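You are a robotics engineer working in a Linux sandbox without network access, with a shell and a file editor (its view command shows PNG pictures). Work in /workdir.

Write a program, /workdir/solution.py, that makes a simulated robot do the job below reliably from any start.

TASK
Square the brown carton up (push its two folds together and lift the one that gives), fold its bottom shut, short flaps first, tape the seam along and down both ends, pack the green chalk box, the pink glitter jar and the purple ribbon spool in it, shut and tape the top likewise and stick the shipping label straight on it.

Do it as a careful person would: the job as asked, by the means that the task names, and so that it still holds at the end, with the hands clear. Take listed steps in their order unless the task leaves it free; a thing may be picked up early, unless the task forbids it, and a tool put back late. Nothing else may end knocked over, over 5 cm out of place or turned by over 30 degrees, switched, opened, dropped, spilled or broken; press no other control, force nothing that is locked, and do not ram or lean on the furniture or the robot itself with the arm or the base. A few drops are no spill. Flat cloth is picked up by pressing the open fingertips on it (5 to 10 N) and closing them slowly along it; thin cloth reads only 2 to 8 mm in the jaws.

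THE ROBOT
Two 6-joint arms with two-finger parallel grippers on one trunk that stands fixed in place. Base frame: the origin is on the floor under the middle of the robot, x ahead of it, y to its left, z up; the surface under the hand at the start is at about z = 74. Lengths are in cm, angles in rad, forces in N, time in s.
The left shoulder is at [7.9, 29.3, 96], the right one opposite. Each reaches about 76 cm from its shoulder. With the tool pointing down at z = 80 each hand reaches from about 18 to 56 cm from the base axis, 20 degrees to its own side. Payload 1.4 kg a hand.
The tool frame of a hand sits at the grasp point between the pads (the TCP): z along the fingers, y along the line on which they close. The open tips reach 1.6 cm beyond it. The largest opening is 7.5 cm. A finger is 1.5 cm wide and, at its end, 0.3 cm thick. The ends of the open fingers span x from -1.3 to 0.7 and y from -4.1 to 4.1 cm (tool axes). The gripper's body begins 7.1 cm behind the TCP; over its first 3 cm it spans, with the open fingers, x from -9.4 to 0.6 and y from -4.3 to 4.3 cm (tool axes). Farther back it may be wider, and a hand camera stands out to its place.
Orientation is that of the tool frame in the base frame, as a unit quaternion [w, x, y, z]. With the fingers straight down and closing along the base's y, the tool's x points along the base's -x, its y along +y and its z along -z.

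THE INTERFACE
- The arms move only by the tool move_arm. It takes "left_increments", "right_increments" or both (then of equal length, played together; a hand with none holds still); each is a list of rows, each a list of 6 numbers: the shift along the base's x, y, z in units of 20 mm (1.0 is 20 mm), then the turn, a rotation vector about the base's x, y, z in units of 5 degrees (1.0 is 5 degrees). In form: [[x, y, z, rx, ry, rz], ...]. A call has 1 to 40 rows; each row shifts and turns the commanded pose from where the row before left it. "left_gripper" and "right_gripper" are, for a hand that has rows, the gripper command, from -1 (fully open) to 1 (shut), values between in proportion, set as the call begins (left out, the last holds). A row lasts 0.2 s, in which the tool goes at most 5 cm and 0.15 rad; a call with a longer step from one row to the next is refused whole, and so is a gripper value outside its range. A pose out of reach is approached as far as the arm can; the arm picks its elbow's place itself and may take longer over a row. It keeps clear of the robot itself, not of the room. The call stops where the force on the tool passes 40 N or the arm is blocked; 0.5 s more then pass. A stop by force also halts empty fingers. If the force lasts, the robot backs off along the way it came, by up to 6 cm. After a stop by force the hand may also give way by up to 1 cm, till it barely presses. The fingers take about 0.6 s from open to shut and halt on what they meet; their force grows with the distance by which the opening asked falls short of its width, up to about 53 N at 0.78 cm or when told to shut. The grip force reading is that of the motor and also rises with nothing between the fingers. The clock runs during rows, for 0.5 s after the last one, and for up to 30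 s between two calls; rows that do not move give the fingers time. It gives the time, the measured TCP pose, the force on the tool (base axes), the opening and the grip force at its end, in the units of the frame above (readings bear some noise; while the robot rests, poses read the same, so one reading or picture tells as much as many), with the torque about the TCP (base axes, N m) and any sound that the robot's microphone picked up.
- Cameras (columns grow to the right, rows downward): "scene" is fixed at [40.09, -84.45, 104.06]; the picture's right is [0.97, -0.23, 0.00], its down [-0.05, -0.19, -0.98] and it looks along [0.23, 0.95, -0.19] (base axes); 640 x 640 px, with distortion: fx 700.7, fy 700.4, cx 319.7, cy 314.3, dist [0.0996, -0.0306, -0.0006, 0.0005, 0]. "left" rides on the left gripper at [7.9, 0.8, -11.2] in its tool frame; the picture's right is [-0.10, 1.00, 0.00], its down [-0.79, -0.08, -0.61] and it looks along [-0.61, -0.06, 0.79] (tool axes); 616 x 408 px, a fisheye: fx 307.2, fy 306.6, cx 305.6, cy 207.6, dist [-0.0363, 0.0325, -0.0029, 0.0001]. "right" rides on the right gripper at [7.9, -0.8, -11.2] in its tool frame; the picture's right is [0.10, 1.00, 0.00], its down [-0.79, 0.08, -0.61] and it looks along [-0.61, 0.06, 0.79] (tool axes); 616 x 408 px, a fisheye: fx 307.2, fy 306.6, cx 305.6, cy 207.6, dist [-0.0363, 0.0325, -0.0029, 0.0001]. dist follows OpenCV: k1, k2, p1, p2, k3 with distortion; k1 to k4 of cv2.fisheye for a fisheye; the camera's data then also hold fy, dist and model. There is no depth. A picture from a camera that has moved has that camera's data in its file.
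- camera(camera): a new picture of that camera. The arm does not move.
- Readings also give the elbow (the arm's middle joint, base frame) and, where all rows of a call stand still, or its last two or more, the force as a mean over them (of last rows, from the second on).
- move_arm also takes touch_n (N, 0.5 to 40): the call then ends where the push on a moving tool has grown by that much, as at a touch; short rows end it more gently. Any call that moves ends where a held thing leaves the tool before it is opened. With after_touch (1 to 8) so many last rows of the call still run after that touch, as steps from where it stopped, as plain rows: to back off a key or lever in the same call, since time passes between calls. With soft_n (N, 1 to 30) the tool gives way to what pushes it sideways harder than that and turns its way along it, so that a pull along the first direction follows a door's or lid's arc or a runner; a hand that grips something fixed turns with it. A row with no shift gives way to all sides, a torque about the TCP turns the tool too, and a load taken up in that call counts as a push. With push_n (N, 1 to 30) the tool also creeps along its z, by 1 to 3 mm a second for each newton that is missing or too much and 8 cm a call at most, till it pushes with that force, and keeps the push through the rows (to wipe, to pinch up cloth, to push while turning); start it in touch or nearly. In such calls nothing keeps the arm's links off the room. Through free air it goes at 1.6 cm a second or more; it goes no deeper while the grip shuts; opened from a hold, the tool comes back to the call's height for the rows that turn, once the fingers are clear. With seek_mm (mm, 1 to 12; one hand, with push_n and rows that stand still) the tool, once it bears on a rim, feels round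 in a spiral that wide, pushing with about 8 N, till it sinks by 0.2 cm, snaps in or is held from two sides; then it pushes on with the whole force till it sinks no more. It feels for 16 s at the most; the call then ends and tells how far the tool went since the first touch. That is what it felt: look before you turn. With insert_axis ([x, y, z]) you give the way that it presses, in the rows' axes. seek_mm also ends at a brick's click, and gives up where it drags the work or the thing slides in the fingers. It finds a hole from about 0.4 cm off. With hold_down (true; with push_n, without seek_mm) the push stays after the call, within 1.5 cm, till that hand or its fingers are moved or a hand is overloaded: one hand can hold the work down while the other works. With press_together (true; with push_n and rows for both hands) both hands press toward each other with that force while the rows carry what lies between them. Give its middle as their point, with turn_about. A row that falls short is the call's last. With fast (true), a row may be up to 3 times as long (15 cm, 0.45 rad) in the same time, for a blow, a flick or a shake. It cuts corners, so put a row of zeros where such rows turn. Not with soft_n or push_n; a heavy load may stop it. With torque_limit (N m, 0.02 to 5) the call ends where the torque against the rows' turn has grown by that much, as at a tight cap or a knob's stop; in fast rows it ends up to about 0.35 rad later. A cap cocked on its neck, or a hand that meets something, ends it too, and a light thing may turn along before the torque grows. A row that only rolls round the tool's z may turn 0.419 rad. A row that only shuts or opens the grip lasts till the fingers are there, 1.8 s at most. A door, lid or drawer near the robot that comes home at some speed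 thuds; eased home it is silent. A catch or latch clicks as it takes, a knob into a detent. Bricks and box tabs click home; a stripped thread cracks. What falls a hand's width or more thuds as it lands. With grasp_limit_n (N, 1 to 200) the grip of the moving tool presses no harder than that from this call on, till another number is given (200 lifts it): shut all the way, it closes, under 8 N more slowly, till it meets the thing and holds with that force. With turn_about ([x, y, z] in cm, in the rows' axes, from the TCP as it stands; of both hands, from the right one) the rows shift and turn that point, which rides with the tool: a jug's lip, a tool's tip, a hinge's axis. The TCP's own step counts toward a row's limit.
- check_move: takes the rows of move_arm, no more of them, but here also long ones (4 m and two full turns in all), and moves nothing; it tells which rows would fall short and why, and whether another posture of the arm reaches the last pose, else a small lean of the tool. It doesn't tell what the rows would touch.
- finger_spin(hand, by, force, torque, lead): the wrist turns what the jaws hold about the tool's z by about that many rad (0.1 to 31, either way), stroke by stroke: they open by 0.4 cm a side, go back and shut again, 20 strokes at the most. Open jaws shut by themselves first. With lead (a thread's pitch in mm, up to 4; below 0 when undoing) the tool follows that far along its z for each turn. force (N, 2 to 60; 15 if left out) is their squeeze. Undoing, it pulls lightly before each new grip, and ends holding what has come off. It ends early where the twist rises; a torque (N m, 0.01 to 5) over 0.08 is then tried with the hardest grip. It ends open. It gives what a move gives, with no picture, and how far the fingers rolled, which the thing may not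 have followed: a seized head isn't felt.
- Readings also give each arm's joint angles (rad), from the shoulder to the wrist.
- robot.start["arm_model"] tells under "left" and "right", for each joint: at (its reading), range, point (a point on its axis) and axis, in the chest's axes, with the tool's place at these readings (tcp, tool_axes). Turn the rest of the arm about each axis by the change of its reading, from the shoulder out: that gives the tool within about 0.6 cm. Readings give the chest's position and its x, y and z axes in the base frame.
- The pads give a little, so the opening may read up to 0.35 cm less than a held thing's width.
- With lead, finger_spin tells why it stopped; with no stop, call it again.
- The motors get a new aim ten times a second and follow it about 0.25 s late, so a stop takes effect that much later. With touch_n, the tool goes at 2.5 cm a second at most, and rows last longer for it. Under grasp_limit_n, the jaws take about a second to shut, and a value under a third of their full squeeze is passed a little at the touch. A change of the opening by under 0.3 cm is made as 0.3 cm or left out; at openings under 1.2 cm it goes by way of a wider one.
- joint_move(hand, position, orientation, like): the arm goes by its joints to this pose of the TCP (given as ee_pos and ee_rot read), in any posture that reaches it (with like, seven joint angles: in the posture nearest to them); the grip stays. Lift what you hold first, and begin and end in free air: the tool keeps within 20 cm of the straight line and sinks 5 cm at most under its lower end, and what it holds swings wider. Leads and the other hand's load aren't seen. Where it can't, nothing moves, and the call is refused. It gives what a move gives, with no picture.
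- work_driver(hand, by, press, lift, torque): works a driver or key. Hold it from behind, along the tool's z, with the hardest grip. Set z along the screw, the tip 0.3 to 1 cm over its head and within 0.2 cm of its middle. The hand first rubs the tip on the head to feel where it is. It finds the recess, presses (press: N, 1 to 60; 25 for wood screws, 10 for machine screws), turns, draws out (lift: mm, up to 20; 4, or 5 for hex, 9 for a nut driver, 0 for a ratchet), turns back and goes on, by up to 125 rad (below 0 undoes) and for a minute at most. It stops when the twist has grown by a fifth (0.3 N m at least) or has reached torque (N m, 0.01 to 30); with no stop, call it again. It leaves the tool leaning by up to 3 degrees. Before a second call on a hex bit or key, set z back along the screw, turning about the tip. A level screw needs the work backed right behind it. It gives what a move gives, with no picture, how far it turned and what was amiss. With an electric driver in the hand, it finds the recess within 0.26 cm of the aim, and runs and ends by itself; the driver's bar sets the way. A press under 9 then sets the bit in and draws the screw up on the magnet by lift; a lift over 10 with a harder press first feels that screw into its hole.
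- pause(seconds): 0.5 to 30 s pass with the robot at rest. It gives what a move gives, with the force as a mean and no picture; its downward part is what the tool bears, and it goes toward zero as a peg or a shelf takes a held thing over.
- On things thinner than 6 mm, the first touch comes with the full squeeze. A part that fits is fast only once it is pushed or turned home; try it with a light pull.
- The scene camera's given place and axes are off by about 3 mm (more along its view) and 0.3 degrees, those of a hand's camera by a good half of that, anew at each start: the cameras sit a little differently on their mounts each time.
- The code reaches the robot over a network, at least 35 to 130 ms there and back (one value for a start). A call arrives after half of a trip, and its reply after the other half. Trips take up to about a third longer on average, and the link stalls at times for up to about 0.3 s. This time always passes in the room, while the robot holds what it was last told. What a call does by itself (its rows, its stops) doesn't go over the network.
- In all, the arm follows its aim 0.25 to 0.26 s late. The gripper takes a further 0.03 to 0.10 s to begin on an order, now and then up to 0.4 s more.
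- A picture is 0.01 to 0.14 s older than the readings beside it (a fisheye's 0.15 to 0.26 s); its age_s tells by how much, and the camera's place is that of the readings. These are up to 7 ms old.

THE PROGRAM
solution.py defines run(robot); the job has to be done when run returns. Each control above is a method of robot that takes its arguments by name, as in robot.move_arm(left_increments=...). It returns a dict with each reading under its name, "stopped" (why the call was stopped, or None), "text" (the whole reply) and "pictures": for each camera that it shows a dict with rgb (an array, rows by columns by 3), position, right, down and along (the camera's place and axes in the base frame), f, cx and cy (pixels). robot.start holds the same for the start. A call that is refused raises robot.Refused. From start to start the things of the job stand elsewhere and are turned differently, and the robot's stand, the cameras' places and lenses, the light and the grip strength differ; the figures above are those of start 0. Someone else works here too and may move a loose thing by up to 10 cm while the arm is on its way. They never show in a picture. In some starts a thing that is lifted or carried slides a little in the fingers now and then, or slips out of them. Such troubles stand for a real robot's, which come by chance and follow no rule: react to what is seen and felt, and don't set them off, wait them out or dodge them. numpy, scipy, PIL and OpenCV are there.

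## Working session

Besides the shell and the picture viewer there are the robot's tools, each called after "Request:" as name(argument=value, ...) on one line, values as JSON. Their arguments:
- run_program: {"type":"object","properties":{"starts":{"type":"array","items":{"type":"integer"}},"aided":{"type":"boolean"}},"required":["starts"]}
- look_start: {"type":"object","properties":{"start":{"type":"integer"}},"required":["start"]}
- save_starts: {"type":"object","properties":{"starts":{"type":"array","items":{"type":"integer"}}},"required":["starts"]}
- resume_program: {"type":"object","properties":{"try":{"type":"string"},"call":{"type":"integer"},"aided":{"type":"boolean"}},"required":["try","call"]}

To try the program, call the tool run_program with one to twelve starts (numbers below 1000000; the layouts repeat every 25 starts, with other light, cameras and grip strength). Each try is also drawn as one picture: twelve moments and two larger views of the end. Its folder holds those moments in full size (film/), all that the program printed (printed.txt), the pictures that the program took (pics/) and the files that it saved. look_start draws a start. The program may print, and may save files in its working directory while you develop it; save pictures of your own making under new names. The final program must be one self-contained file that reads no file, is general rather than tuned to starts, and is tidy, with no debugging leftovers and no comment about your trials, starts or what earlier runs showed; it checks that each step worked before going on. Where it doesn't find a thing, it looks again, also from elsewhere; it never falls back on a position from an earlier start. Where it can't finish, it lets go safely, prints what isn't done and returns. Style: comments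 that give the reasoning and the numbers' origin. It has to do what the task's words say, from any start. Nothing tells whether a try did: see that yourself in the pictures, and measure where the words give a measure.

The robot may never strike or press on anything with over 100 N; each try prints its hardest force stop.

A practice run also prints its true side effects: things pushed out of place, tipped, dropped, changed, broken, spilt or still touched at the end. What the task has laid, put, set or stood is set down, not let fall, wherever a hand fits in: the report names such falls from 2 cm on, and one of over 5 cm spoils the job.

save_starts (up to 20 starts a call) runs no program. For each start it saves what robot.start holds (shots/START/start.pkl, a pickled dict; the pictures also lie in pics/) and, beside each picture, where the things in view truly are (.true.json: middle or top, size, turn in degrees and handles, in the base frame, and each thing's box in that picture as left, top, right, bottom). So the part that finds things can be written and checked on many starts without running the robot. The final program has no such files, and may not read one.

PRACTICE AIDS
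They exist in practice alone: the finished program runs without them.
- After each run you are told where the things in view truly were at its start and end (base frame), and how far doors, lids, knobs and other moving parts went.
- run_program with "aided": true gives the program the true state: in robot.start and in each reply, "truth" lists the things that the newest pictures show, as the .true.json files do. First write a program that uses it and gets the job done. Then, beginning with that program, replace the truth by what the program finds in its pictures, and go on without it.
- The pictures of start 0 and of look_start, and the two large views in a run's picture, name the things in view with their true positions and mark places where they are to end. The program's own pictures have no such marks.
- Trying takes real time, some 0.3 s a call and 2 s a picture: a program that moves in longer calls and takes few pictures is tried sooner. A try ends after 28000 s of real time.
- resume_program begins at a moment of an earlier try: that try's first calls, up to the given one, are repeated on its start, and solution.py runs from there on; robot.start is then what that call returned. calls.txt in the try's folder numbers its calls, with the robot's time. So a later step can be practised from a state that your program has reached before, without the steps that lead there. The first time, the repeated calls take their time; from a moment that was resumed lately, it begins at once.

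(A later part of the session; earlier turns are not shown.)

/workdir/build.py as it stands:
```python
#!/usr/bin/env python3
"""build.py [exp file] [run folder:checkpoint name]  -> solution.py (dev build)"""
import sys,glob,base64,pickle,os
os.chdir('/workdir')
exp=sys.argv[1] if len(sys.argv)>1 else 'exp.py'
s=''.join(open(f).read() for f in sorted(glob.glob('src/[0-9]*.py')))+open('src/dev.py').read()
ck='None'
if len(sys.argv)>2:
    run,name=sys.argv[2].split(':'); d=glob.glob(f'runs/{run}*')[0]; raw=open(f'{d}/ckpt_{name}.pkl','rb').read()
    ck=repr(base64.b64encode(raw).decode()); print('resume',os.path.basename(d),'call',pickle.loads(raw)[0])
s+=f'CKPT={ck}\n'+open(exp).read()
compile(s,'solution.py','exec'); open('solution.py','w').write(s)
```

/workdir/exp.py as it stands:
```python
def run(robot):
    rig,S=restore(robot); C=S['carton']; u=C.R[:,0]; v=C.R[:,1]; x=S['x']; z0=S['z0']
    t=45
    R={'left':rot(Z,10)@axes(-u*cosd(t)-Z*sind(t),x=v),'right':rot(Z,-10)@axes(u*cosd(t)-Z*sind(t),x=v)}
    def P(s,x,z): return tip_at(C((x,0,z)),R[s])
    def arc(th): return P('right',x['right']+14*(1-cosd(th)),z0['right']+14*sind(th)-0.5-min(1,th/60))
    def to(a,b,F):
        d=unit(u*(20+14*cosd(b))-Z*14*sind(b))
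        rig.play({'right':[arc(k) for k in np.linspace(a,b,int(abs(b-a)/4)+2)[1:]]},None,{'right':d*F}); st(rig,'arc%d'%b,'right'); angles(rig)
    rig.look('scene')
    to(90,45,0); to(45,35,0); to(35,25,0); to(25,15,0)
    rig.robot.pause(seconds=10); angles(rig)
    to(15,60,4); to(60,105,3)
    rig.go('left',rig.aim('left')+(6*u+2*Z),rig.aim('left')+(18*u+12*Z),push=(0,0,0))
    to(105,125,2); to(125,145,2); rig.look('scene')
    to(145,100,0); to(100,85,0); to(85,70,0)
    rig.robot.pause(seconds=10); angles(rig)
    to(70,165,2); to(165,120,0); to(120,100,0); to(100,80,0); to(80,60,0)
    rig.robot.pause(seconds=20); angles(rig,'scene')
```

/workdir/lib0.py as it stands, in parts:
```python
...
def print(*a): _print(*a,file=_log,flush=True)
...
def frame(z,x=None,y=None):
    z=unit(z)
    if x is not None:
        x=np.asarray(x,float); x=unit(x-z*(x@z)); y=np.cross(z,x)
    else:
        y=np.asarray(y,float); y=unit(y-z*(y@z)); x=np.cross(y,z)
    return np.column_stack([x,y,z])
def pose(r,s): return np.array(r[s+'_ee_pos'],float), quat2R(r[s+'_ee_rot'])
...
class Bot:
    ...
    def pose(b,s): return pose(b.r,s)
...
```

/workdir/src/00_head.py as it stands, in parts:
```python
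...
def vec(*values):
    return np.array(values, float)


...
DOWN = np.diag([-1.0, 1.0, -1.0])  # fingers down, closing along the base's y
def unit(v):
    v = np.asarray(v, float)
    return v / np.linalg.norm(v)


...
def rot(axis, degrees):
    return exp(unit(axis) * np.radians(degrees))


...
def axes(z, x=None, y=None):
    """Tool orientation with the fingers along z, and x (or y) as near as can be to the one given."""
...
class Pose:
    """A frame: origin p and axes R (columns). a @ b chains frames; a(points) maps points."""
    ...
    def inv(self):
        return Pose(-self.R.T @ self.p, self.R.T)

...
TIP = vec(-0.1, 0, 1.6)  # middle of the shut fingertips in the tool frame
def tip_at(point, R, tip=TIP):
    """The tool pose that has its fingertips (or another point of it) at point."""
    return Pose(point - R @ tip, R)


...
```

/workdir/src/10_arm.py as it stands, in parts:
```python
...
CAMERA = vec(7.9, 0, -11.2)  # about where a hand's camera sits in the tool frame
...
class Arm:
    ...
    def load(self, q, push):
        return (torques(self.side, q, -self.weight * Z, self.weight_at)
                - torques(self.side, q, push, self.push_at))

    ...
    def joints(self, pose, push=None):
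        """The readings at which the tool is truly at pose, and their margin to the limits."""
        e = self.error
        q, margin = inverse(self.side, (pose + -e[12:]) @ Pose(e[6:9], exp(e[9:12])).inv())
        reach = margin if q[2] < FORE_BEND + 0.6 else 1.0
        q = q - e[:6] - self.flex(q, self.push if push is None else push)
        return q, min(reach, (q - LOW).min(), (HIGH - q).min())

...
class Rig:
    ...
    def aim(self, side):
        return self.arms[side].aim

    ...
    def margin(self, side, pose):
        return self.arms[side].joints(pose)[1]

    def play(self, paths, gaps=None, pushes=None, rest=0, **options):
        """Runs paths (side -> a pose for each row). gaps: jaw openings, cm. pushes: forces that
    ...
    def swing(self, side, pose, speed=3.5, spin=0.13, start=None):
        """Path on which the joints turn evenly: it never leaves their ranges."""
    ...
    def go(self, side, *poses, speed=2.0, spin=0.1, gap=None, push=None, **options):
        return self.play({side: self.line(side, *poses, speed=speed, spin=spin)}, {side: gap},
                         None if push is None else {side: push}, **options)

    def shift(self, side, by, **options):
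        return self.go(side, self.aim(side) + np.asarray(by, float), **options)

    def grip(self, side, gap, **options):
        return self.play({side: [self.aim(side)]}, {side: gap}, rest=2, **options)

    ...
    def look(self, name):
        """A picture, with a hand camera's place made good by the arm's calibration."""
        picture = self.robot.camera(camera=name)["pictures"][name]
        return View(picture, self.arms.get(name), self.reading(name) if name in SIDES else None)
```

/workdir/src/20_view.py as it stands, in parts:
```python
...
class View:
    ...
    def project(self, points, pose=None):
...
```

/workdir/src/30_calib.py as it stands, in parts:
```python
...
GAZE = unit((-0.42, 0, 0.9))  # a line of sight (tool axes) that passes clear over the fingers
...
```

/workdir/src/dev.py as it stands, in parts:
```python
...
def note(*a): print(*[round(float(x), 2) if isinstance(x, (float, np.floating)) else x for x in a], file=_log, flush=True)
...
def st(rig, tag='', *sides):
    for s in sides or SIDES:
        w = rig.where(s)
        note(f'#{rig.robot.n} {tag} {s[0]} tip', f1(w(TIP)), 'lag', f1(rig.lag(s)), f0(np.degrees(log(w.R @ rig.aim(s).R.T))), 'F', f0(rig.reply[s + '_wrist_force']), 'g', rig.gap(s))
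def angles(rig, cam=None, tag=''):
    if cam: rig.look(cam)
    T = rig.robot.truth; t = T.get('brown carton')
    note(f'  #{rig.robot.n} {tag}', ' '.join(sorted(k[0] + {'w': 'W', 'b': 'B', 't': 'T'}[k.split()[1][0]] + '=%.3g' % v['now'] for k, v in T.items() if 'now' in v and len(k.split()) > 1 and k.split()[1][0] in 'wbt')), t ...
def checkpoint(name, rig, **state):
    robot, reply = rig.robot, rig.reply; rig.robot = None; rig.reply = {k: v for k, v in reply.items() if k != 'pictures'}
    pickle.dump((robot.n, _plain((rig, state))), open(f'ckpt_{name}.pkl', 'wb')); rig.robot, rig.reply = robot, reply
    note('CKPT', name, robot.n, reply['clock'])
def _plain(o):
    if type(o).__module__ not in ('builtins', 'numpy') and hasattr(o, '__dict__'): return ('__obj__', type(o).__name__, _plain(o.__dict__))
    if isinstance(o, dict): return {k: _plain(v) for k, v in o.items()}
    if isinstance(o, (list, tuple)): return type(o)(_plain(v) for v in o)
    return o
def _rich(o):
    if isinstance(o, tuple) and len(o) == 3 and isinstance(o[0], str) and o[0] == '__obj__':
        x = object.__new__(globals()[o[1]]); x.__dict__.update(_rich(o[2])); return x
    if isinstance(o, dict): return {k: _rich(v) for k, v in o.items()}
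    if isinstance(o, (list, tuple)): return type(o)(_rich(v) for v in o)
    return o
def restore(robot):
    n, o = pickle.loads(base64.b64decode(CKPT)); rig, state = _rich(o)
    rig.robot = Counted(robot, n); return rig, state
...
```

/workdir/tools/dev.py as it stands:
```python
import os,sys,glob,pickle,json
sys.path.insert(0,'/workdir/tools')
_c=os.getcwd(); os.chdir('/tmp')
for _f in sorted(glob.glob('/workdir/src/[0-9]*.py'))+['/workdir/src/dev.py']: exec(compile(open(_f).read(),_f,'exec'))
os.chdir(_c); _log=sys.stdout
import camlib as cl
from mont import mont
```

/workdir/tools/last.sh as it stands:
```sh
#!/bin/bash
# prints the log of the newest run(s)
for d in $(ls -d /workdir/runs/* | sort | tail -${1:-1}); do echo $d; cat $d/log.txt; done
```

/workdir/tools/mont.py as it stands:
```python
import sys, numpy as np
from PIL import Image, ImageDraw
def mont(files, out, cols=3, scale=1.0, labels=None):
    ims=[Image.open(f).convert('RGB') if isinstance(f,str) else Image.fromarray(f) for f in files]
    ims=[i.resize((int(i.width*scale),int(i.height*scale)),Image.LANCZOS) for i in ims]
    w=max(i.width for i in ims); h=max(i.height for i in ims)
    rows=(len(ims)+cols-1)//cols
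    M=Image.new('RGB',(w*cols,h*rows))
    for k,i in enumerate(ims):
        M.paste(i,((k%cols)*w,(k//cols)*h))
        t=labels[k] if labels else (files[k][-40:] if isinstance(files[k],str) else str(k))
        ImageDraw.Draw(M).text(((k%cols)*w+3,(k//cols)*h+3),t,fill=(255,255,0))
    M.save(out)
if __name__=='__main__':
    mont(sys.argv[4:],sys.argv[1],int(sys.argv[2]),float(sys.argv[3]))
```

```bash
cd /workdir && tools/last.sh | sed 's/[a-z][BT]=[-0-9.]* //g'
```

```text
/workdir/runs/018_start8
#67 arc45 r tip 44.4 -26.8 83.4 lag 0.4 0.0 0.4 (1 -1 0) F (-3 2 2) g 0.72
  #67  bW=136 lW=43.8 rW=43.8 ([44.5, -5.9, 74.2], -93.0, 0)
#68 arc35 r tip 44.0 -28.4 81.3 lag 0.2 -0.0 0.1 (0 0 0) F (-5 4 1) g 0.72
  #68  bW=146 lW=33.6 rW=33.6 ([44.5, -5.8, 74.2], -94.0, 0)
#69 arc25 r tip 43.8 -29.6 79.4 lag 0.1 -0.0 0.1 (0 0 0) F (-4 2 1) g 0.72
  #69  bW=147 lW=33.4 rW=33.4 ([44.5, -5.9, 74.2], -94.0, 0)
#70 arc15 r tip 43.9 -30.5 77.2 lag 0.1 -0.1 -0.0 (0 0 0) F (-1 1 1) g 0.72
  #70  bW=147 lW=33.4 rW=33.4 ([44.5, -5.9, 74.2], -94.0, 0)
  #71  bW=147 lW=33.4 rW=33.4 ([44.5, -5.9, 74.2], -94.0, 0)
#72 arc60 r tip 43.8 -23.3 84.5 lag -0.3 0.6 -0.4 (1 1 1) F (4 -2 -2) g 0.7
  #72  bW=120 lW=60.1 rW=60.1 ([44.4, -5.9, 74.2], -94.0, 0)
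#73 arc105 r tip 44.6 -13.4 86.0 lag -0.2 -0.1 -0.3 (0 0 0) F (0 -2 2) g 0.7
  #73  bW=130 lW=50.1 rW=50.1 ([44.4, -4.2, 80.2], -95.0, 36)
#75 arc125 r tip 44.0 -9.3 83.6 lag -1.1 -0.4 -0.7 (-1 3 0) F (0 -3 2) g 0.7
  #75  bW=127 lW=53.3 rW=53.3 ([42.8, 2.0, 78.1], -109.0, 23)
#76 arc145 r tip 44.5 -5.9 80.0 lag -0.8 -0.4 -0.9 (-1 2 0) F (-6 -4 3) g 0.7
  #76  bW=128 lW=51.7 rW=51.7 ([42.3, 4.5, 78.5], -118.0, 26)
#78 arc100 r tip 44.6 -14.6 86.2 lag -0.2 -0.1 -0.4 (-1 1 0) F (-2 1 -3) g 0.7
  #78  bW=132 lW=47.6 rW=47.6 ([41.8, 4.0, 76.4], -119.0, 12)
#79 arc85 r tip 44.5 -18.2 86.5 lag -0.1 -0.1 -0.2 (0 0 0) F (-4 1 -2) g 0.7
  #79  bW=132 lW=47.6 rW=47.6 ([41.8, 3.8, 75.2], -119.0, 6)
#80 arc70 r tip 44.3 -21.7 85.9 lag -0.0 0.0 -0.0 (0 0 0) F (-2 2 0) g 0.72
  #80  bW=143 lW=37.3 rW=37.3 ([41.7, 3.8, 74.2], -119.0, 0)
  #81  bW=143 lW=37.3 rW=37.3 ([41.7, 3.8, 74.2], -119.0, 0)
#82 arc165 r tip 45.4 -3.2 76.6 lag -0.1 0.2 0.2 (1 0 0) F (-3 -2 2) g 0.72
  #82  bW=174 lW=6.2 rW=6.2 ([40.1, 7.7, 74.2], -106.0, 0)
#83 arc120 r tip 44.9 -10.0 84.7 lag -0.1 -0.1 -0.3 (0 0 0) F (0 0 -3) g 0.72
  #83  bW=166 lW=13.5 rW=13.5 ([40.1, 7.7, 74.2], -107.0, 0)
#84 arc100 r tip 44.7 -14.4 86.4 lag -0.1 0.1 -0.2 (0 0 0) F (0 1 -2) g 0.72
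  #84  bW=166 lW=13.5 rW=13.5 ([40.1, 7.7, 74.2], -107.0, 0)
#85 arc80 r tip 44.4 -19.3 86.6 lag -0.0 0.0 0.0 (0 0 0) F (-4 2 0) g 0.72
  #85  bW=166 lW=13.5 rW=13.5 ([40.1, 7.7, 74.2], -107.0, 0)
#86 arc60 r tip 44.1 -23.9 85.0 lag -0.0 -0.0 0.1 (0 0 0) F (-2 1 0) g 0.72
  #86  bW=166 lW=13.5 rW=13.5 ([40.1, 7.7, 74.2], -107.0, 0)
  #88  bW=166 lW=13.5 rW=13.5 ([40.1, 7.7, 74.2], -107.0, 0)
```

```bash
cd /workdir && python3 - <<'EOF'
s=open('exp.py').read()
i=s.index("    rig.look('scene')\n")
s=s[:i]+'''    rig.look('scene')
    to(90,105,3)
    rig.go('left',rig.aim('left')+(4*u+0.5*Z),push=(0,0,0)); angles(rig)
    rig.go('left',rig.aim('left')+(12*u+12*Z))
    to(105,125,2); to(125,150,2); rig.look('scene')
    to(150,100,0); to(100,85,0); to(85,70,0); to(70,55,0)
    rig.robot.pause(seconds=10); angles(rig,'scene')
'''
open('exp.py','w').write(s)
EOF
./build.py exp.py 017:sq
```

```text
resume 017_start8 call 65
```

Request:
resume_program(try="017_start8", call=65, aided=true)

```text
start 8: the program ran to its end; ended at 136 s after 13 calls; force stops 0; side effects: none; picture: runs/019_start8/film.png
truly, at the start (base frame, cm): brown carton middle [47.0, -15.0, 74.2], turned -90.0 degrees; green chalk box middle [43.2, 24.5, 75.2], turned 86.0 degrees; brown carton inside top [42.5, -15.0, 81.3], turned -90.0 degrees; pink glitter jar middle [36.2, 15.4, 75.8], turned -156.0 degrees; purple ribbon spool middle [64.9, 1.5, 75.4], turned -24.0 degrees; shipping label middle [58.8, 12.5, 81.5], turned -90.0 degrees; brown carton left bottom flap middle [38.8, -12.0, 74.8], turned to 0.0 degrees (shut 90.0, open 0.0); brown carton front bottom flap middle [38.4, -15.0, 74.2], turned to 0.0 degrees (shut 90.0, open 0.0); brown carton left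 wall middle [47.0, -12.0, 74.8], turned to 2.0 degrees (shut 90.0, open 0.0); brown carton back bottom flap middle [38.4, -29.0, 75.1], turned to 0.0 degrees (shut 90.0, open 0.0); brown carton back wall middle [47.0, -29.0, 75.1], turned to 178.0 degrees (shut 90.0, open 0.0); brown carton left top flap middle [55.2, -12.0, 74.8], turned to 0.0 degrees (shut 90.0, open 0.0); label feeder middle [62.1, 12.5, 77.7], turned -90.0 degrees; brown carton front top flap middle [55.6, -15.0, 74.2], turned to 0.0 degrees (shut 90.0, open 0.0); brown carton back top flap middle [55.6, -29.0, 75.1], turned to 0.0 degrees (shut 90.0, open 0.0)
truly, at the end (base frame, cm): brown carton middle [41.4, 9.5, 74.3], turned -98.0 degrees; green chalk box middle [43.2, 24.5, 75.2], turned 86.0 degrees; brown carton inside top [36.9, 10.1, 81.4], turned -98.0 degrees; pink glitter jar middle [38.2, 22.5, 75.8], turned -158.0 degrees; purple ribbon spool middle [64.9, 1.5, 75.4], turned -24.0 degrees; shipping label middle [58.8, 12.5, 81.5], turned -90.0 degrees; brown carton left wall middle [42.2, 15.6, 80.3], turned to 55.2 degrees (shut 90.0, open 0.0); brown carton left top flap middle [50.3, 14.0, 80.1], turned to 6.8 degrees (shut 90.0, open 0.0); brown carton left bottom flap middle [34.0, 16.7, 80.2], turned to 0.6 degrees (shut 90.0, open 0.0); brown carton back wall middle [40.1, 1.6, 86.1], turned to 124.8 degrees (shut 90.0, open 0.0); brown carton front bottom flap middle [32.8, 10.7, 74.2], turned to 0.2 degrees (shut 90.0, open 0.0); brown carton right top flap middle [47.4, -5.7, 80.2], turned to -0.0 degrees (shut 90.0, open 0.0); label feeder middle [62.1, 12.5, 77.7], turned -90.0 degrees; brown carton back top flap middle [48.6, 0.3, 86.2], turned to 0.0 degrees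 (shut 90.0, open 0.0); brown carton right wall middle [39.2, -4.5, 80.1], turned to 55.2 degrees (shut 90.0, open 0.0); brown carton back bottom flap middle [31.5, 2.8, 86.0], turned to 0.0 degrees (shut 90.0, open 0.0)
truly, parts that move: brown carton left bottom flap turns from 90 (shut) to 0 (open) degrees: 0 at the start, 0 to 0.6 on the way, 0.6 at the end; brown carton front bottom flap turns from 90 (shut) to 0 (open) degrees: 0 at the start, 0 to 0.2 on the way, 0.2 at the end; brown carton left wall turns from 90 (shut) to 0 (open) degrees: 2 at the start, 2 to 107.8 on the way, 55.2 at the end; brown carton back bottom flap turns from 90 (shut) to 0 (open) degrees: 0 at the start, 0 to 0 on the way, 0 at the end; brown carton back wall turns from 90 (shut) to 0 (open) degrees: 178 at the start, 72.2 to 178 on the way, 124.8 at the end; brown carton left top flap turns from 90 (shut) to 0 (open) degrees: 0 at the start, 0 to 12.4 on the way, 6.8 at the end; brown carton front top flap turns from 90 (shut) to 0 (open) degrees: 0 at the start, -0.5 to 1.5 on the way, -0.5 at the end; brown carton back top flap turns from 90 (shut) to 0 (open) degrees: 0 at the start, 0 to 0 on the way, 0 at the end
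```

```bash
cd /workdir && tools/last.sh | sed 's/[a-z][BT]=[-0-9.]* //g'
```

```text
/workdir/runs/019_start8
#67 arc105 r tip 45.2 -12.9 86.3 lag 0.3 0.4 0.0 (1 -1 0) F (0 -2 2) g 0.7
  #67  bW=72.2 lW=108 rW=108 ([44.2, -5.9, 75.3], -94.0, 4)
  #68  bW=85.3 lW=94.7 rW=94.7 ([44.2, -2.5, 74.4], -94.0, 1)
#70 arc125 r tip 44.2 -9.4 83.6 lag -0.9 -0.5 -0.7 (-1 2 0) F (-1 -4 3) g 0.69
  #70  bW=90.5 lW=89.5 rW=89.5 ([42.6, 2.2, 74.2], -106.0, 1)
#71 arc150 r tip 44.8 -4.8 79.2 lag -0.5 0.0 -0.6 (0 1 0) F (-3 -1 1) g 0.7
  #71  bW=116 lW=63.8 rW=63.8 ([41.3, 9.5, 74.2], -99.0, 0)
#73 arc100 r tip 44.7 -14.5 86.4 lag -0.0 -0.0 -0.2 (0 0 0) F (0 1 -2) g 0.72
  #73  bW=125 lW=55.2 rW=55.2 ([41.4, 9.5, 74.3], -98.0, 1)
#74 arc85 r tip 44.5 -18.1 86.8 lag 0.0 0.1 -0.0 (0 0 0) F (-4 1 0) g 0.72
  #74  bW=125 lW=55.2 rW=55.2 ([41.4, 9.5, 74.3], -98.0, 1)
#75 arc70 r tip 44.5 -21.6 86.1 lag 0.2 0.0 0.1 (0 0 0) F (-1 0 1) g 0.72
  #75  bW=125 lW=55.2 rW=55.2 ([41.4, 9.5, 74.3], -98.0, 1)
#76 arc55 r tip 44.2 -24.9 84.3 lag 0.1 0.1 -0.1 (0 0 0) F (-5 2 1) g 0.72
  #76  bW=125 lW=55.2 rW=55.2 ([41.4, 9.5, 74.3], -98.0, 1)
  #78  bW=125 lW=55.2 rW=55.2 ([41.4, 9.5, 74.3], -98.0, 1)
```

```bash
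cd /workdir
cat > exp.py <<'EOF'
def gaze(eye,target,up):
    R=axes(target-eye,x=up)@axes(GAZE,x=X).T
    return tip_at(eye,R,CAMERA)
def run(robot):
    rig,S=restore(robot)
    G=vec(53,-55.5,76)+vec(0.77,-0.45,0)
    for eye,tg,up in ((G+(-8,0,26),G,-X),(G+(4,0,21),G+(10,2,0),-X),(G+(0,20,14),G+(9,2,0),-X),(G+(-6,-14,18),G+(8,0,0),-X),(G+(-20,4,20),G+(-8,0,0),-X),(G+(10,18,12),G+(11,3,0),-X)):
        p=gaze(eye,tg,up)
        note(rig.arms['right'].joints(p),p(TIP))
        if rig.margin('right',p)<0: continue
        a=rig.aim('right')
        rig.play({'right':rig.swing('right',p)},rest=2); v=rig.look('right')
        pickle.dump(_plain(v.pose),open('pose_%d.pkl'%rig.robot.n,'wb'))
    note([t for k,t in rig.robot.truth.items() if 'tape' in k])
EOF
./build.py exp.py 016:moved
```

```text
resume 016_start8 call 47
```

Request:
resume_program(try="016_start8", call=47, aided=true)

```text
start 8: the program ran to its end; ended at 81 s after 2 calls; force stops 0; side effects: none; picture: runs/020_start8/film.png
truly, at the start (base frame, cm): brown carton middle [47.0, -15.0, 74.2], turned -90.0 degrees; green chalk box middle [43.2, 24.5, 75.2], turned 86.0 degrees; brown carton inside top [42.5, -15.0, 81.3], turned -90.0 degrees; pink glitter jar middle [36.2, 15.4, 75.8], turned -156.0 degrees; purple ribbon spool middle [64.9, 1.5, 75.4], turned -24.0 degrees; shipping label middle [58.8, 12.5, 81.5], turned -90.0 degrees; brown carton left bottom flap middle [38.8, -12.0, 74.8], turned to 0.0 degrees (shut 90.0, open 0.0); brown carton front bottom flap middle [38.4, -15.0, 74.2], turned to 0.0 degrees (shut 90.0, open 0.0); brown carton left wall middle [47.0, -12.0, 74.8], turned to 2.0 degrees (shut 90.0, open 0.0); brown carton back bottom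 flap middle [38.4, -29.0, 75.1], turned to 0.0 degrees (shut 90.0, open 0.0); brown carton back wall middle [47.0, -29.0, 75.1], turned to 178.0 degrees (shut 90.0, open 0.0); brown carton left top flap middle [55.2, -12.0, 74.8], turned to 0.0 degrees (shut 90.0, open 0.0); label feeder middle [62.1, 12.5, 77.7], turned -90.0 degrees; brown carton front top flap middle [55.6, -15.0, 74.2], turned to 0.0 degrees (shut 90.0, open 0.0); brown carton back top flap middle [55.6, -29.0, 75.1], turned to 0.0 degrees (shut 90.0, open 0.0)
truly, at the end (base frame, cm): brown carton middle [44.5, -6.1, 74.2], turned -93.0 degrees; green chalk box middle [43.2, 24.5, 75.2], turned 86.0 degrees; brown carton inside top [40.0, -5.9, 81.3], turned -93.0 degrees; pink glitter jar middle [36.2, 15.4, 75.8], turned -156.0 degrees; purple ribbon spool middle [64.9, 1.5, 75.4], turned -24.0 degrees; shipping label middle [58.8, 12.5, 81.5], turned -90.0 degrees; blue tape gun middle [51.9, -55.1, 76.9], turned 10.0 degrees; brown carton right wall middle [43.6, -23.1, 74.4], turned to 2.0 degrees (shut 90.0, open 0.0); brown carton right bottom flap middle [35.4, -22.6, 74.4], turned to 0.0 degrees (shut 90.0, open 0.0); brown carton right top flap middle [51.8, -23.5, 74.4], turned to -0.0 degrees (shut 90.0, open 0.0); brown carton back wall middle [43.7, -20.1, 75.1], turned to 178.0 degrees (shut 90.0, open 0.0); brown carton back bottom flap middle [35.1, -19.6, 75.1], turned to 0.0 degrees (shut 90.0, open 0.0); brown carton back top flap middle [52.4, -20.5, 75.1], turned to 0.0 degrees (shut 90.0, open 0.0)
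truly, parts that move: brown carton left bottom flap turns from 90 (shut) to 0 (open) degrees: 0 at the start, 0 to 0 on the way, 0 at the end; brown carton front bottom flap turns from 90 (shut) to 0 (open) degrees: 0 at the start, 0 to 0.1 on the way, 0.1 at the end; brown carton left wall turns from 90 (shut) to 0 (open) degrees: 2 at the start, 2 to 2 on the way, 2 at the end; brown carton back bottom flap turns from 90 (shut) to 0 (open) degrees: 0 at the start, 0 to 0 on the way, 0 at the end; brown carton back wall turns from 90 (shut) to 0 (open) degrees: 178 at the start, 178 to 178 on the way, 178 at the end; brown carton left top flap turns from 90 (shut) to 0 (open) degrees: 0 at the start, 0 to 0 on the way, 0 at the end; brown carton front top flap turns from 90 (shut) to 0 (open) degrees: 0 at the start, 0 to 0 on the way, -0 at the end; brown carton back top flap turns from 90 (shut) to 0 (open) degrees: 0 at the start, 0 to 0 on the way, 0 at the end
```

```bash
cd /workdir && tools/last.sh; ls runs/020_start8 runs/020_start8/pics
```

```text
/workdir/runs/020_start8
(array([-0.46,  1.28,  0.24,  1.77,  1.6 , -0.53]), np.float64(-0.8258091347370957)) [ 51.93 -55.95  88.22]
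(array([-0.39,  1.4 ,  0.24,  1.71,  1.51, -0.48]), np.float64(-1.8315540338127363)) [ 63.64 -54.63  83.15]
(array([-0.04,  1.49,  0.24,  1.49,  2.45, -0.05]), np.float64(-0.7008863436884454)) [ 60.98 -46.42  81.86]
(array([-0.7 ,  1.42,  0.24,  1.87,  0.96, -0.84]), np.float64(-1.8775598883668039)) [ 57.17 -62.7   84.68]
(array([-0.49,  0.68,  1.4 ,  0.91,  1.67, -0.58]), np.float64(0.6277807192458438)) [ 42.95 -54.3   84.25]
(array([-0.11,  1.58,  0.24,  1.83,  2.4 ,  0.23]), np.float64(-2.107894442171221)) [ 66.38 -49.56  78.71]
[{'name': 'blue tape gun', 'centre': [51.9, -55.1, 76.9], 'size': [30.7, 12.5, 5.8], 'yaw': 10.0, 'tilt': 0, 'foot_top_z': [74.0, 79.8], 'handles': [[43.0, -58.4, 76.9]]}]
runs/020_start8:
calls.txt
film
film.png
log.txt
pics
pose_49.pkl
printed.txt
solution.py

runs/020_start8/pics:
062_scene.json
062_scene.png
064_right.json
064_right.png
```

```bash
cd /workdir && ls view pics; python3 - <<'EOF'
from PIL import Image
a=Image.open('runs/020_start8/pics/064_right.png'); a.resize((1232,816),Image.LANCZOS).save('view/a.png')
EOF
```

```text
pics:

view:
a.png
b.png
```

View /workdir/view/a.png

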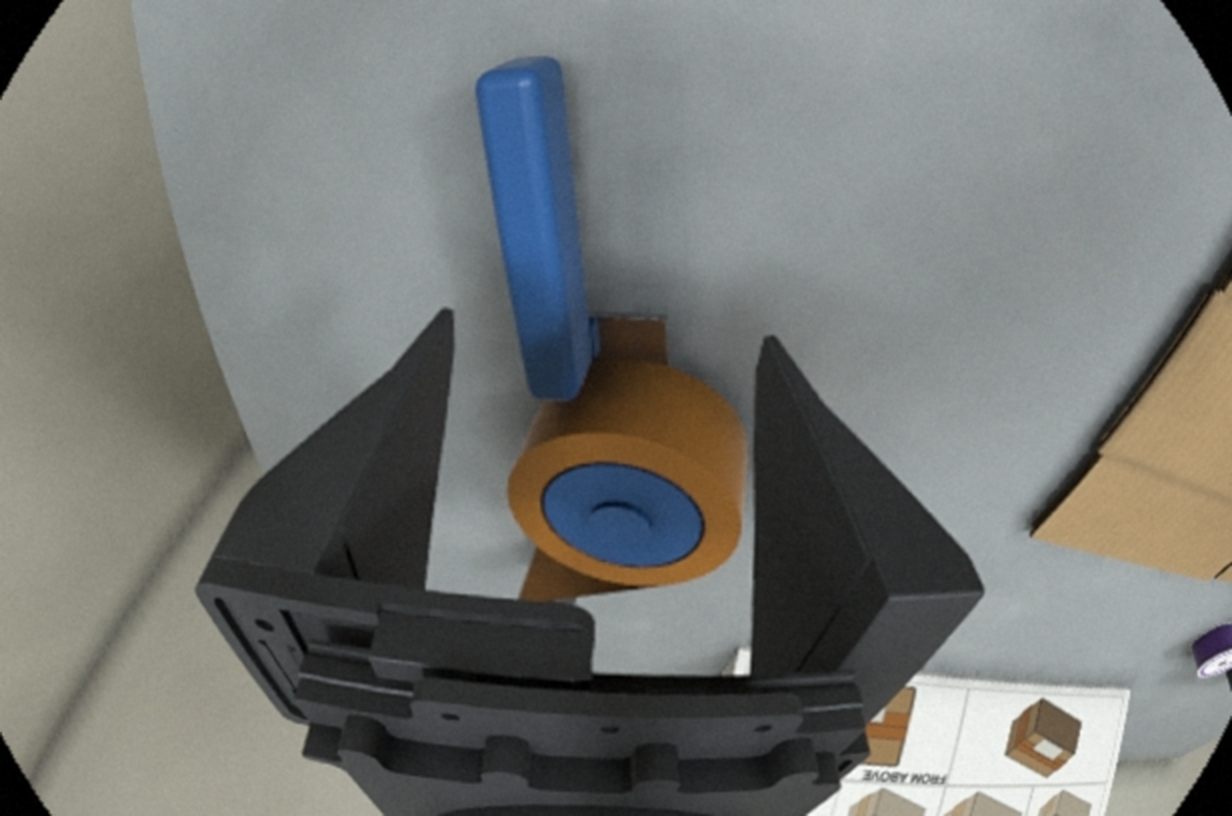

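```bash
cd /workdir && cat >> src/dev.py <<'EOF'
def shot(rig, name, tag=None):
    v = rig.look(name); cv2.imwrite(f'v_{tag or rig.robot.n}.png', v.rgb[..., ::-1])
    pickle.dump({k: _plain(x) for k, x in v.__dict__.items() if k != 'arm'}, open(f'v_{tag or rig.robot.n}.pkl', 'wb')); return v
def load_view(path):
    v = object.__new__(View); v.__dict__.update(_rich(pickle.load(open(path, 'rb')))); v.arm = None; return v
def vantage(rig, side, target, ray, distance, aim=None, rolls=range(-180, 180, 10)):
    best = (-9, None)
    for r in rolls:
        R = rot(ray, r) @ axes(ray, x=-X - Z * 0.9 + Y * 0.01) @ axes(GAZE if aim is None else aim, x=X).T
        p = tip_at(target - unit(ray) * distance, R, CAMERA)
        low = p([(0, 4, 2), (0, -4, 2), (-10, 5, -7), (-10, -5, -7), CAMERA + (2, 0, 0)])[:, 2].min()
        m = min(rig.margin(side, p), (low - 76) / 20)
        if m > best[0]: best = (m, p)
    if best[0] < 0: note('!! no vantage', side, target, ray, best[0])
    return best[1]
EOF
cat > exp.py <<'EOF'
def run(robot):
    rig,S=restore(robot); r='right'
    off=vec(0.9,-0.3,0)
    H=vec(43,-58.4,76.9)+off
    R=rot(Z,12)@rot(Y,-10)@DOWN
    g=tip_at(H*(1,1,0)+(0,0,74.9),R)
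    rig.play({r:rig.swing(r,g+10*Z)},{r:6},rest=2); shot(rig,r)
    rig.go(r,g,speed=1); st(rig,'at',r); shot(rig,r); rig.grip(r,0); st(rig,'grip',r); shot(rig,r)
    rig.shift(r,(0,0,10),speed=1,rest=2); st(rig,'lift',r); note(rig.reply['right_ft_torque'],rig.arms[r].read-rig.arms[r].joints(rig.aim(r))[0]); shot(rig,r)
    rig.shift(r,(0,0,-2),speed=1,rest=2); st(rig,'down',r); note(rig.reply['right_ft_torque'],rig.arms[r].read-rig.arms[r].joints(rig.aim(r))[0])
    rig.look('scene'); note([t for k,t in rig.robot.truth.items() if 'tape' in k])
    p=tip_at(vec(36,-18,88),rot(Z,60)@rot(Y,-10)@DOWN)
    rig.go(r,rig.aim(r)+6*Z); rig.play({r:rig.swing(r,p)},rest=2); st(rig,'show',r); shot(rig,'scene')
    note([t for k,t in rig.robot.truth.items() if 'tape' in k])
    T=vec(36,-18,88)+rot(Z,60)@vec(20,0,0)
    for ray,d in ((vec(0.2,-0.3,-1),22),(vec(0.2,-1,-0.3),20),(vec(1,-0.7,-0.3),20),(vec(-0.1,-1,0),20)):
        q=vantage(rig,'left',T,ray,d,aim=unit((-0.25,0,1)))
        if rig.margin('left',q)>0:
            rig.play({'left':rig.swing('left',q)},rest=2); shot(rig,'left')
            note([t for k,t in rig.robot.truth.items() if 'tape' in k])
    checkpoint('gun',rig)
EOF
./build.py exp.py 016:moved
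```

```text
resume 016_start8 call 47
```

Request:
resume_program(try="016_start8", call=47, aided=true)

```text
start 8: the program ran to its end; ended at 113 s after 21 calls; force stops 0; side effects: prize tape gun is still touched; picture: runs/021_start8/film.png
truly, at the start (base frame, cm): brown carton middle [47.0, -15.0, 74.2], turned -90.0 degrees; green chalk box middle [43.2, 24.5, 75.2], turned 86.0 degrees; brown carton inside top [42.5, -15.0, 81.3], turned -90.0 degrees; pink glitter jar middle [36.2, 15.4, 75.8], turned -156.0 degrees; purple ribbon spool middle [64.9, 1.5, 75.4], turned -24.0 degrees; shipping label middle [58.8, 12.5, 81.5], turned -90.0 degrees; brown carton left bottom flap middle [38.8, -12.0, 74.8], turned to 0.0 degrees (shut 90.0, open 0.0); brown carton front bottom flap middle [38.4, -15.0, 74.2], turned to 0.0 degrees (shut 90.0, open 0.0); brown carton left wall middle [47.0, -12.0, 74.8], turned to 2.0 degrees (shut 90.0, open 0.0); brown carton back bottom flap middle [38.4, -29.0, 75.1], turned to 0.0 degrees (shut 90.0, open 0.0); brown carton back wall middle [47.0, -29.0, 75.1], turned to 178.0 degrees (shut 90.0, open 0.0); brown carton left top flap middle [55.2, -12.0, 74.8], turned to 0.0 degrees (shut 90.0, open 0.0); label feeder middle [62.1, 12.5, 77.7], turned -90.0 degrees; brown carton front top flap middle [55.6, -15.0, 74.2], turned to 0.0 degrees (shut 90.0, open 0.0); brown carton back top flap middle [55.6, -29.0, 75.1], turned to 0.0 degrees (shut 90.0, open 0.0)
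truly, at the end (base frame, cm): brown carton middle [44.5, -6.1, 74.2], turned -93.0 degrees; green chalk box middle [43.2, 24.5, 75.2], turned 86.0 degrees; brown carton inside top [40.0, -5.9, 81.3], turned -93.0 degrees; pink glitter jar middle [36.2, 15.4, 75.8], turned -156.0 degrees; purple ribbon spool middle [64.9, 1.5, 75.4], turned -24.0 degrees; shipping label middle [58.8, 12.5, 81.5], turned -90.0 degrees; blue tape gun middle [37.1, -9.9, 88.5], turned 60.0 degrees; brown carton back bottom flap middle [35.1, -19.6, 75.1], turned to 0.0 degrees (shut 90.0, open 0.0); brown carton back wall middle [43.7, -20.1, 75.1], turned to 178.0 degrees (shut 90.0, open 0.0); brown carton left bottom flap middle [36.4, -2.7, 74.8], turned to 0.0 degrees (shut 90.0, open 0.0); brown carton left wall middle [44.6, -3.1, 74.8], turned to 2.0 degrees (shut 90.0, open 0.0); brown carton front bottom flap middle [35.9, -5.6, 74.2], turned to 0.1 degrees (shut 90.0, open 0.0); brown carton left top flap middle [52.9, -3.5, 74.8], turned to 0.0 degrees (shut 90.0, open 0.0); brown carton back top flap middle [52.4, -20.5, 75.1], turned to 0.0 degrees (shut 90.0, open 0.0); brown carton front top flap middle [53.1, -6.5, 74.2], turned to -0.0 degrees (shut 90.0, open 0.0); label feeder middle [62.1, 12.5, 77.7], turned -90.0 degrees
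truly, parts that move: brown carton left bottom flap turns from 90 (shut) to 0 (open) degrees: 0 at the start, 0 to 0 on the way, 0 at the end; brown carton front bottom flap turns from 90 (shut) to 0 (open) degrees: 0 at the start, 0 to 0.1 on the way, 0.1 at the end; brown carton left wall turns from 90 (shut) to 0 (open) degrees: 2 at the start, 2 to 2 on the way, 2 at the end; brown carton back bottom flap turns from 90 (shut) to 0 (open) degrees: 0 at the start, 0 to 0 on the way, 0 at the end; brown carton back wall turns from 90 (shut) to 0 (open) degrees: 178 at the start, 178 to 178 on the way, 178 at the end; brown carton left top flap turns from 90 (shut) to 0 (open) degrees: 0 at the start, 0 to 0 on the way, 0 at the end; brown carton front top flap turns from 90 (shut) to 0 (open) degrees: 0 at the start, 0 to 0 on the way, -0 at the end; brown carton back top flap turns from 90 (shut) to 0 (open) degrees: 0 at the start, 0 to 0 on the way, 0 at the end
```

```bash
cd /workdir && tools/last.sh; ls runs/021_start8
```

```text
/workdir/runs/021_start8
#50 at r tip 43.9 -58.8 74.9 lag -0.0 -0.1 -0.0 (0 0 0) F (-2 1 2) g 6.01
#52 grip r tip 43.7 -58.7 74.6 lag -0.2 0.0 -0.3 (0 0 0) F (-3 2 1) g 2.18
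#54 lift r tip 42.5 -58.2 82.8 lag -1.4 0.5 -2.1 (2 4 0) F (0 0 -5) g 2.18
[-0.16, 0.37, 0.02] [-0.    0.04  0.02  0.02  0.01 -0.  ]
#56 down r tip 42.5 -58.5 81.6 lag -1.4 0.2 -1.3 (1 3 0) F (0 0 -2) g 2.18
[-0.14, 0.52, 0.0] [-0.01  0.02  0.01  0.03  0.02 -0.  ]
[{'name': 'blue tape gun', 'centre': [50.7, -54.6, 83.3], 'size': [30.7, 12.5, 5.8], 'yaw': 12.0, 'tilt': 4, 'foot_top_z': [79.3, 87.3], 'handles': [[42.0, -58.3, 83.8]]}]
#59 show r tip 34.8 -19.1 87.1 lag -1.2 -1.1 -0.9 (-3 3 0) F (3 1 -3) g 2.18
[{'name': 'blue tape gun', 'centre': [37.1, -9.9, 88.5], 'size': [30.7, 12.5, 5.8], 'yaw': 60.0, 'tilt': 5, 'foot_top_z': [84.1, 92.8], 'handles': [[34.0, -18.9, 89.4]]}]
[{'name': 'blue tape gun', 'centre': [37.1, -9.9, 88.5], 'size': [30.7, 12.5, 5.8], 'yaw': 60.0, 'tilt': 5, 'foot_top_z': [84.1, 92.8], 'handles': [[34.0, -18.9, 89.4]]}]
[{'name': 'blue tape gun', 'centre': [37.1, -9.9, 88.5], 'size': [30.7, 12.5, 5.8], 'yaw': 60.0, 'tilt': 5, 'foot_top_z': [84.1, 92.8], 'handles': [[34.0, -18.9, 89.4]]}]
[{'name': 'blue tape gun', 'centre': [37.1, -9.9, 88.5], 'size': [30.7, 12.5, 5.8], 'yaw': 60.0, 'tilt': 6, 'foot_top_z': [84.1, 92.8], 'handles': [[34.0, -18.9, 89.4]]}]
[{'name': 'blue tape gun', 'centre': [37.1, -9.9, 88.5], 'size': [30.7, 12.5, 5.8], 'yaw': 60.0, 'tilt': 6, 'foot_top_z': [84.1, 92.9], 'handles': [[34.0, -18.9, 89.4]]}]
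CKPT gun 68 112.5
calls.txt
ckpt_gun.pkl
film
film.png
log.txt
pics
printed.txt
solution.py
v_49.pkl
v_49.png
v_51.pkl
v_51.png
v_53.pkl
v_53.png
v_55.pkl
v_55.png
v_60.pkl
v_60.png
v_62.pkl
v_62.png
v_64.pkl
v_64.png
v_66.pkl
v_66.png
v_68.pkl
v_68.png
```

```bash
cd /workdir/runs/021_start8 && python3 ../../tools/mont.py ../../view/a.png 2 1.2 v_62.png v_64.png v_66.png v_68.png
```

```text
(no output)
```

View /workdir/view/a.png

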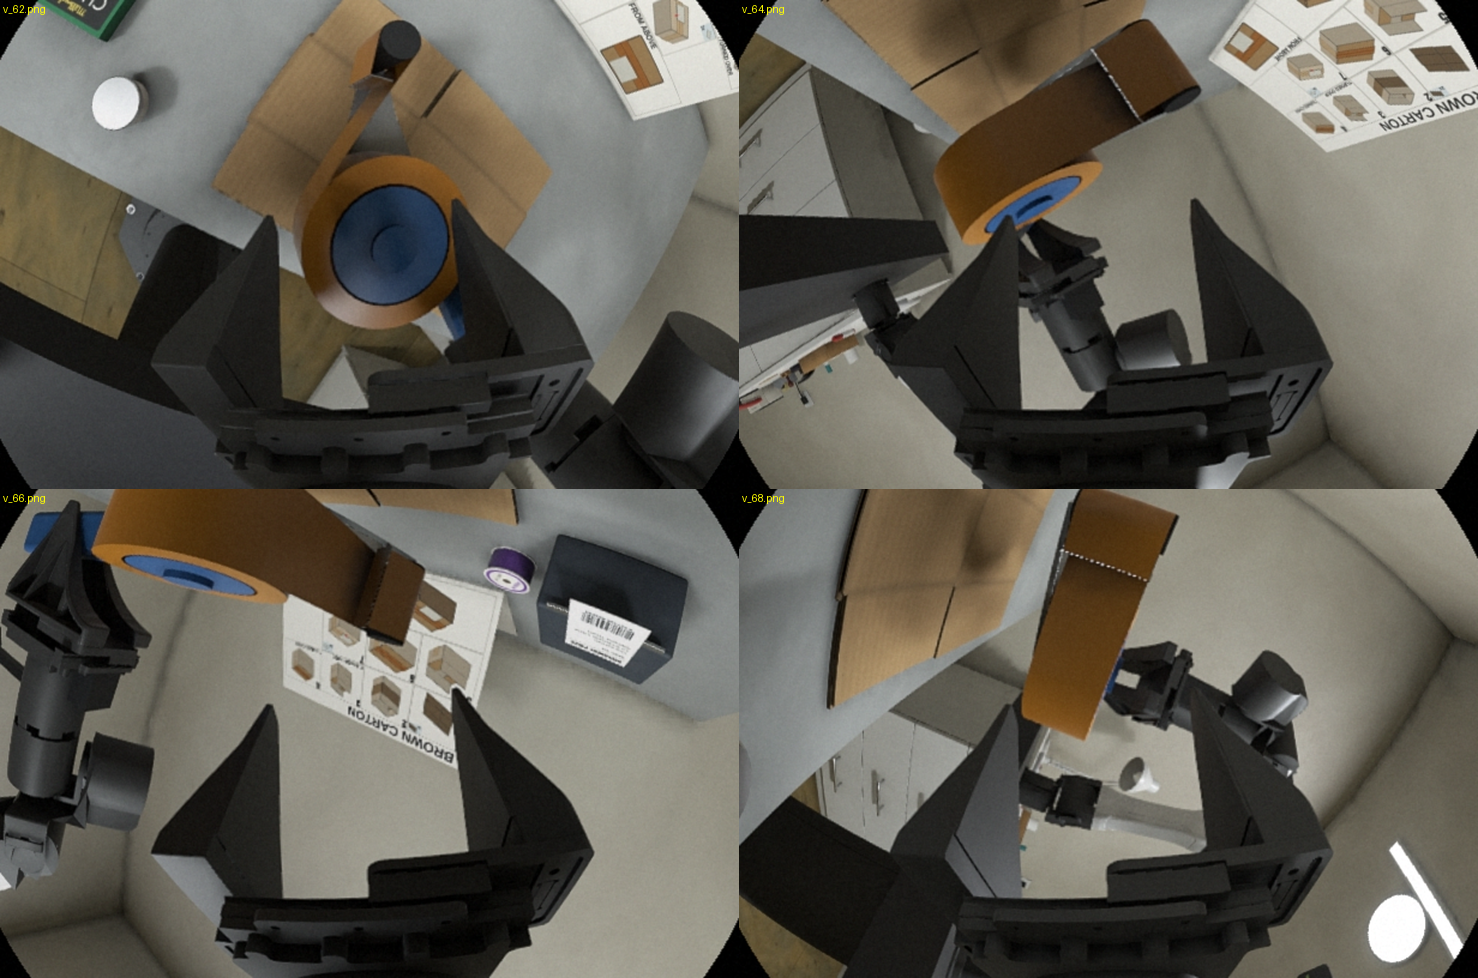

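```bash
cd /workdir && cat >> tools/dev.py <<'EOF'
def ortho(v, frame, xr, yr, z=0, s=30, step=2):
    xs = np.arange(xr[0], xr[1], 1 / s); ys = np.arange(yr[1], yr[0], -1 / s); gx, gy = np.meshgrid(xs, ys)
    px = v.project(frame(np.column_stack([gx.ravel(), gy.ravel(), np.full(gx.size, z)]))).astype(np.float32).reshape(*gx.shape, 2)
    im = cv2.remap(np.ascontiguousarray(v.rgb), px[..., 0], px[..., 1], cv2.INTER_CUBIC)
    if step:
        for x in range(int(np.ceil(xr[0] / step)) * step, int(xr[1]) + 1, step):
            c = int((x - xr[0]) * s); cv2.putText(im, str(x), (c + 2, 12), 0, 0.4, (255, 255, 0))
            for y in range(int(np.ceil(yr[0] / step)) * step, int(yr[1]) + 1, step):
                r = int((yr[1] - y) * s); cv2.circle(im, (c, r), 1, (0, 255, 0), -1); cv2.putText(im, str(y), (2, r), 0, 0.4, (255, 255, 0))
    return im
def save(im, name='a'): cv2.imwrite(f'/workdir/view/{name}.png', np.ascontiguousarray(im[..., ::-1]))
def gamma(im, g=0.6): return (255 * (im / 255.0) ** g).astype(np.uint8)
EOF
cat > /tmp/g.py <<'EOF'
exec(open('/workdir/tools/dev.py').read())
v=load_view('/workdir/runs/021_start8/v_62.pkl'); v.rgb=gamma(v.rgb)
F=Pose(vec(37.1,-9.9,88.5)+(0.8,-0.4,0),rot(Z,60)@rot(Y,5))
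print(F.inv()(v.pose.p))
a=ortho(v,F,(-6,20),(-7,9),2.4,s=40)
v=load_view('/workdir/runs/021_start8/v_49.pkl'); v.rgb=gamma(v.rgb)
F=Pose(vec(51.9,-55.1,76.9)+(0.8,-0.4,0),rot(Z,10))
print(F.inv()(v.pose.p))
b=ortho(v,F,(-18,8),(-8,7),1.6,s=40)
save(np.vstack([a,b]))
EOF
python3 /tmp/g.py
```

```text
[13.31  3.56 21.71]
[-19.46  -2.9   19.3 ]
```

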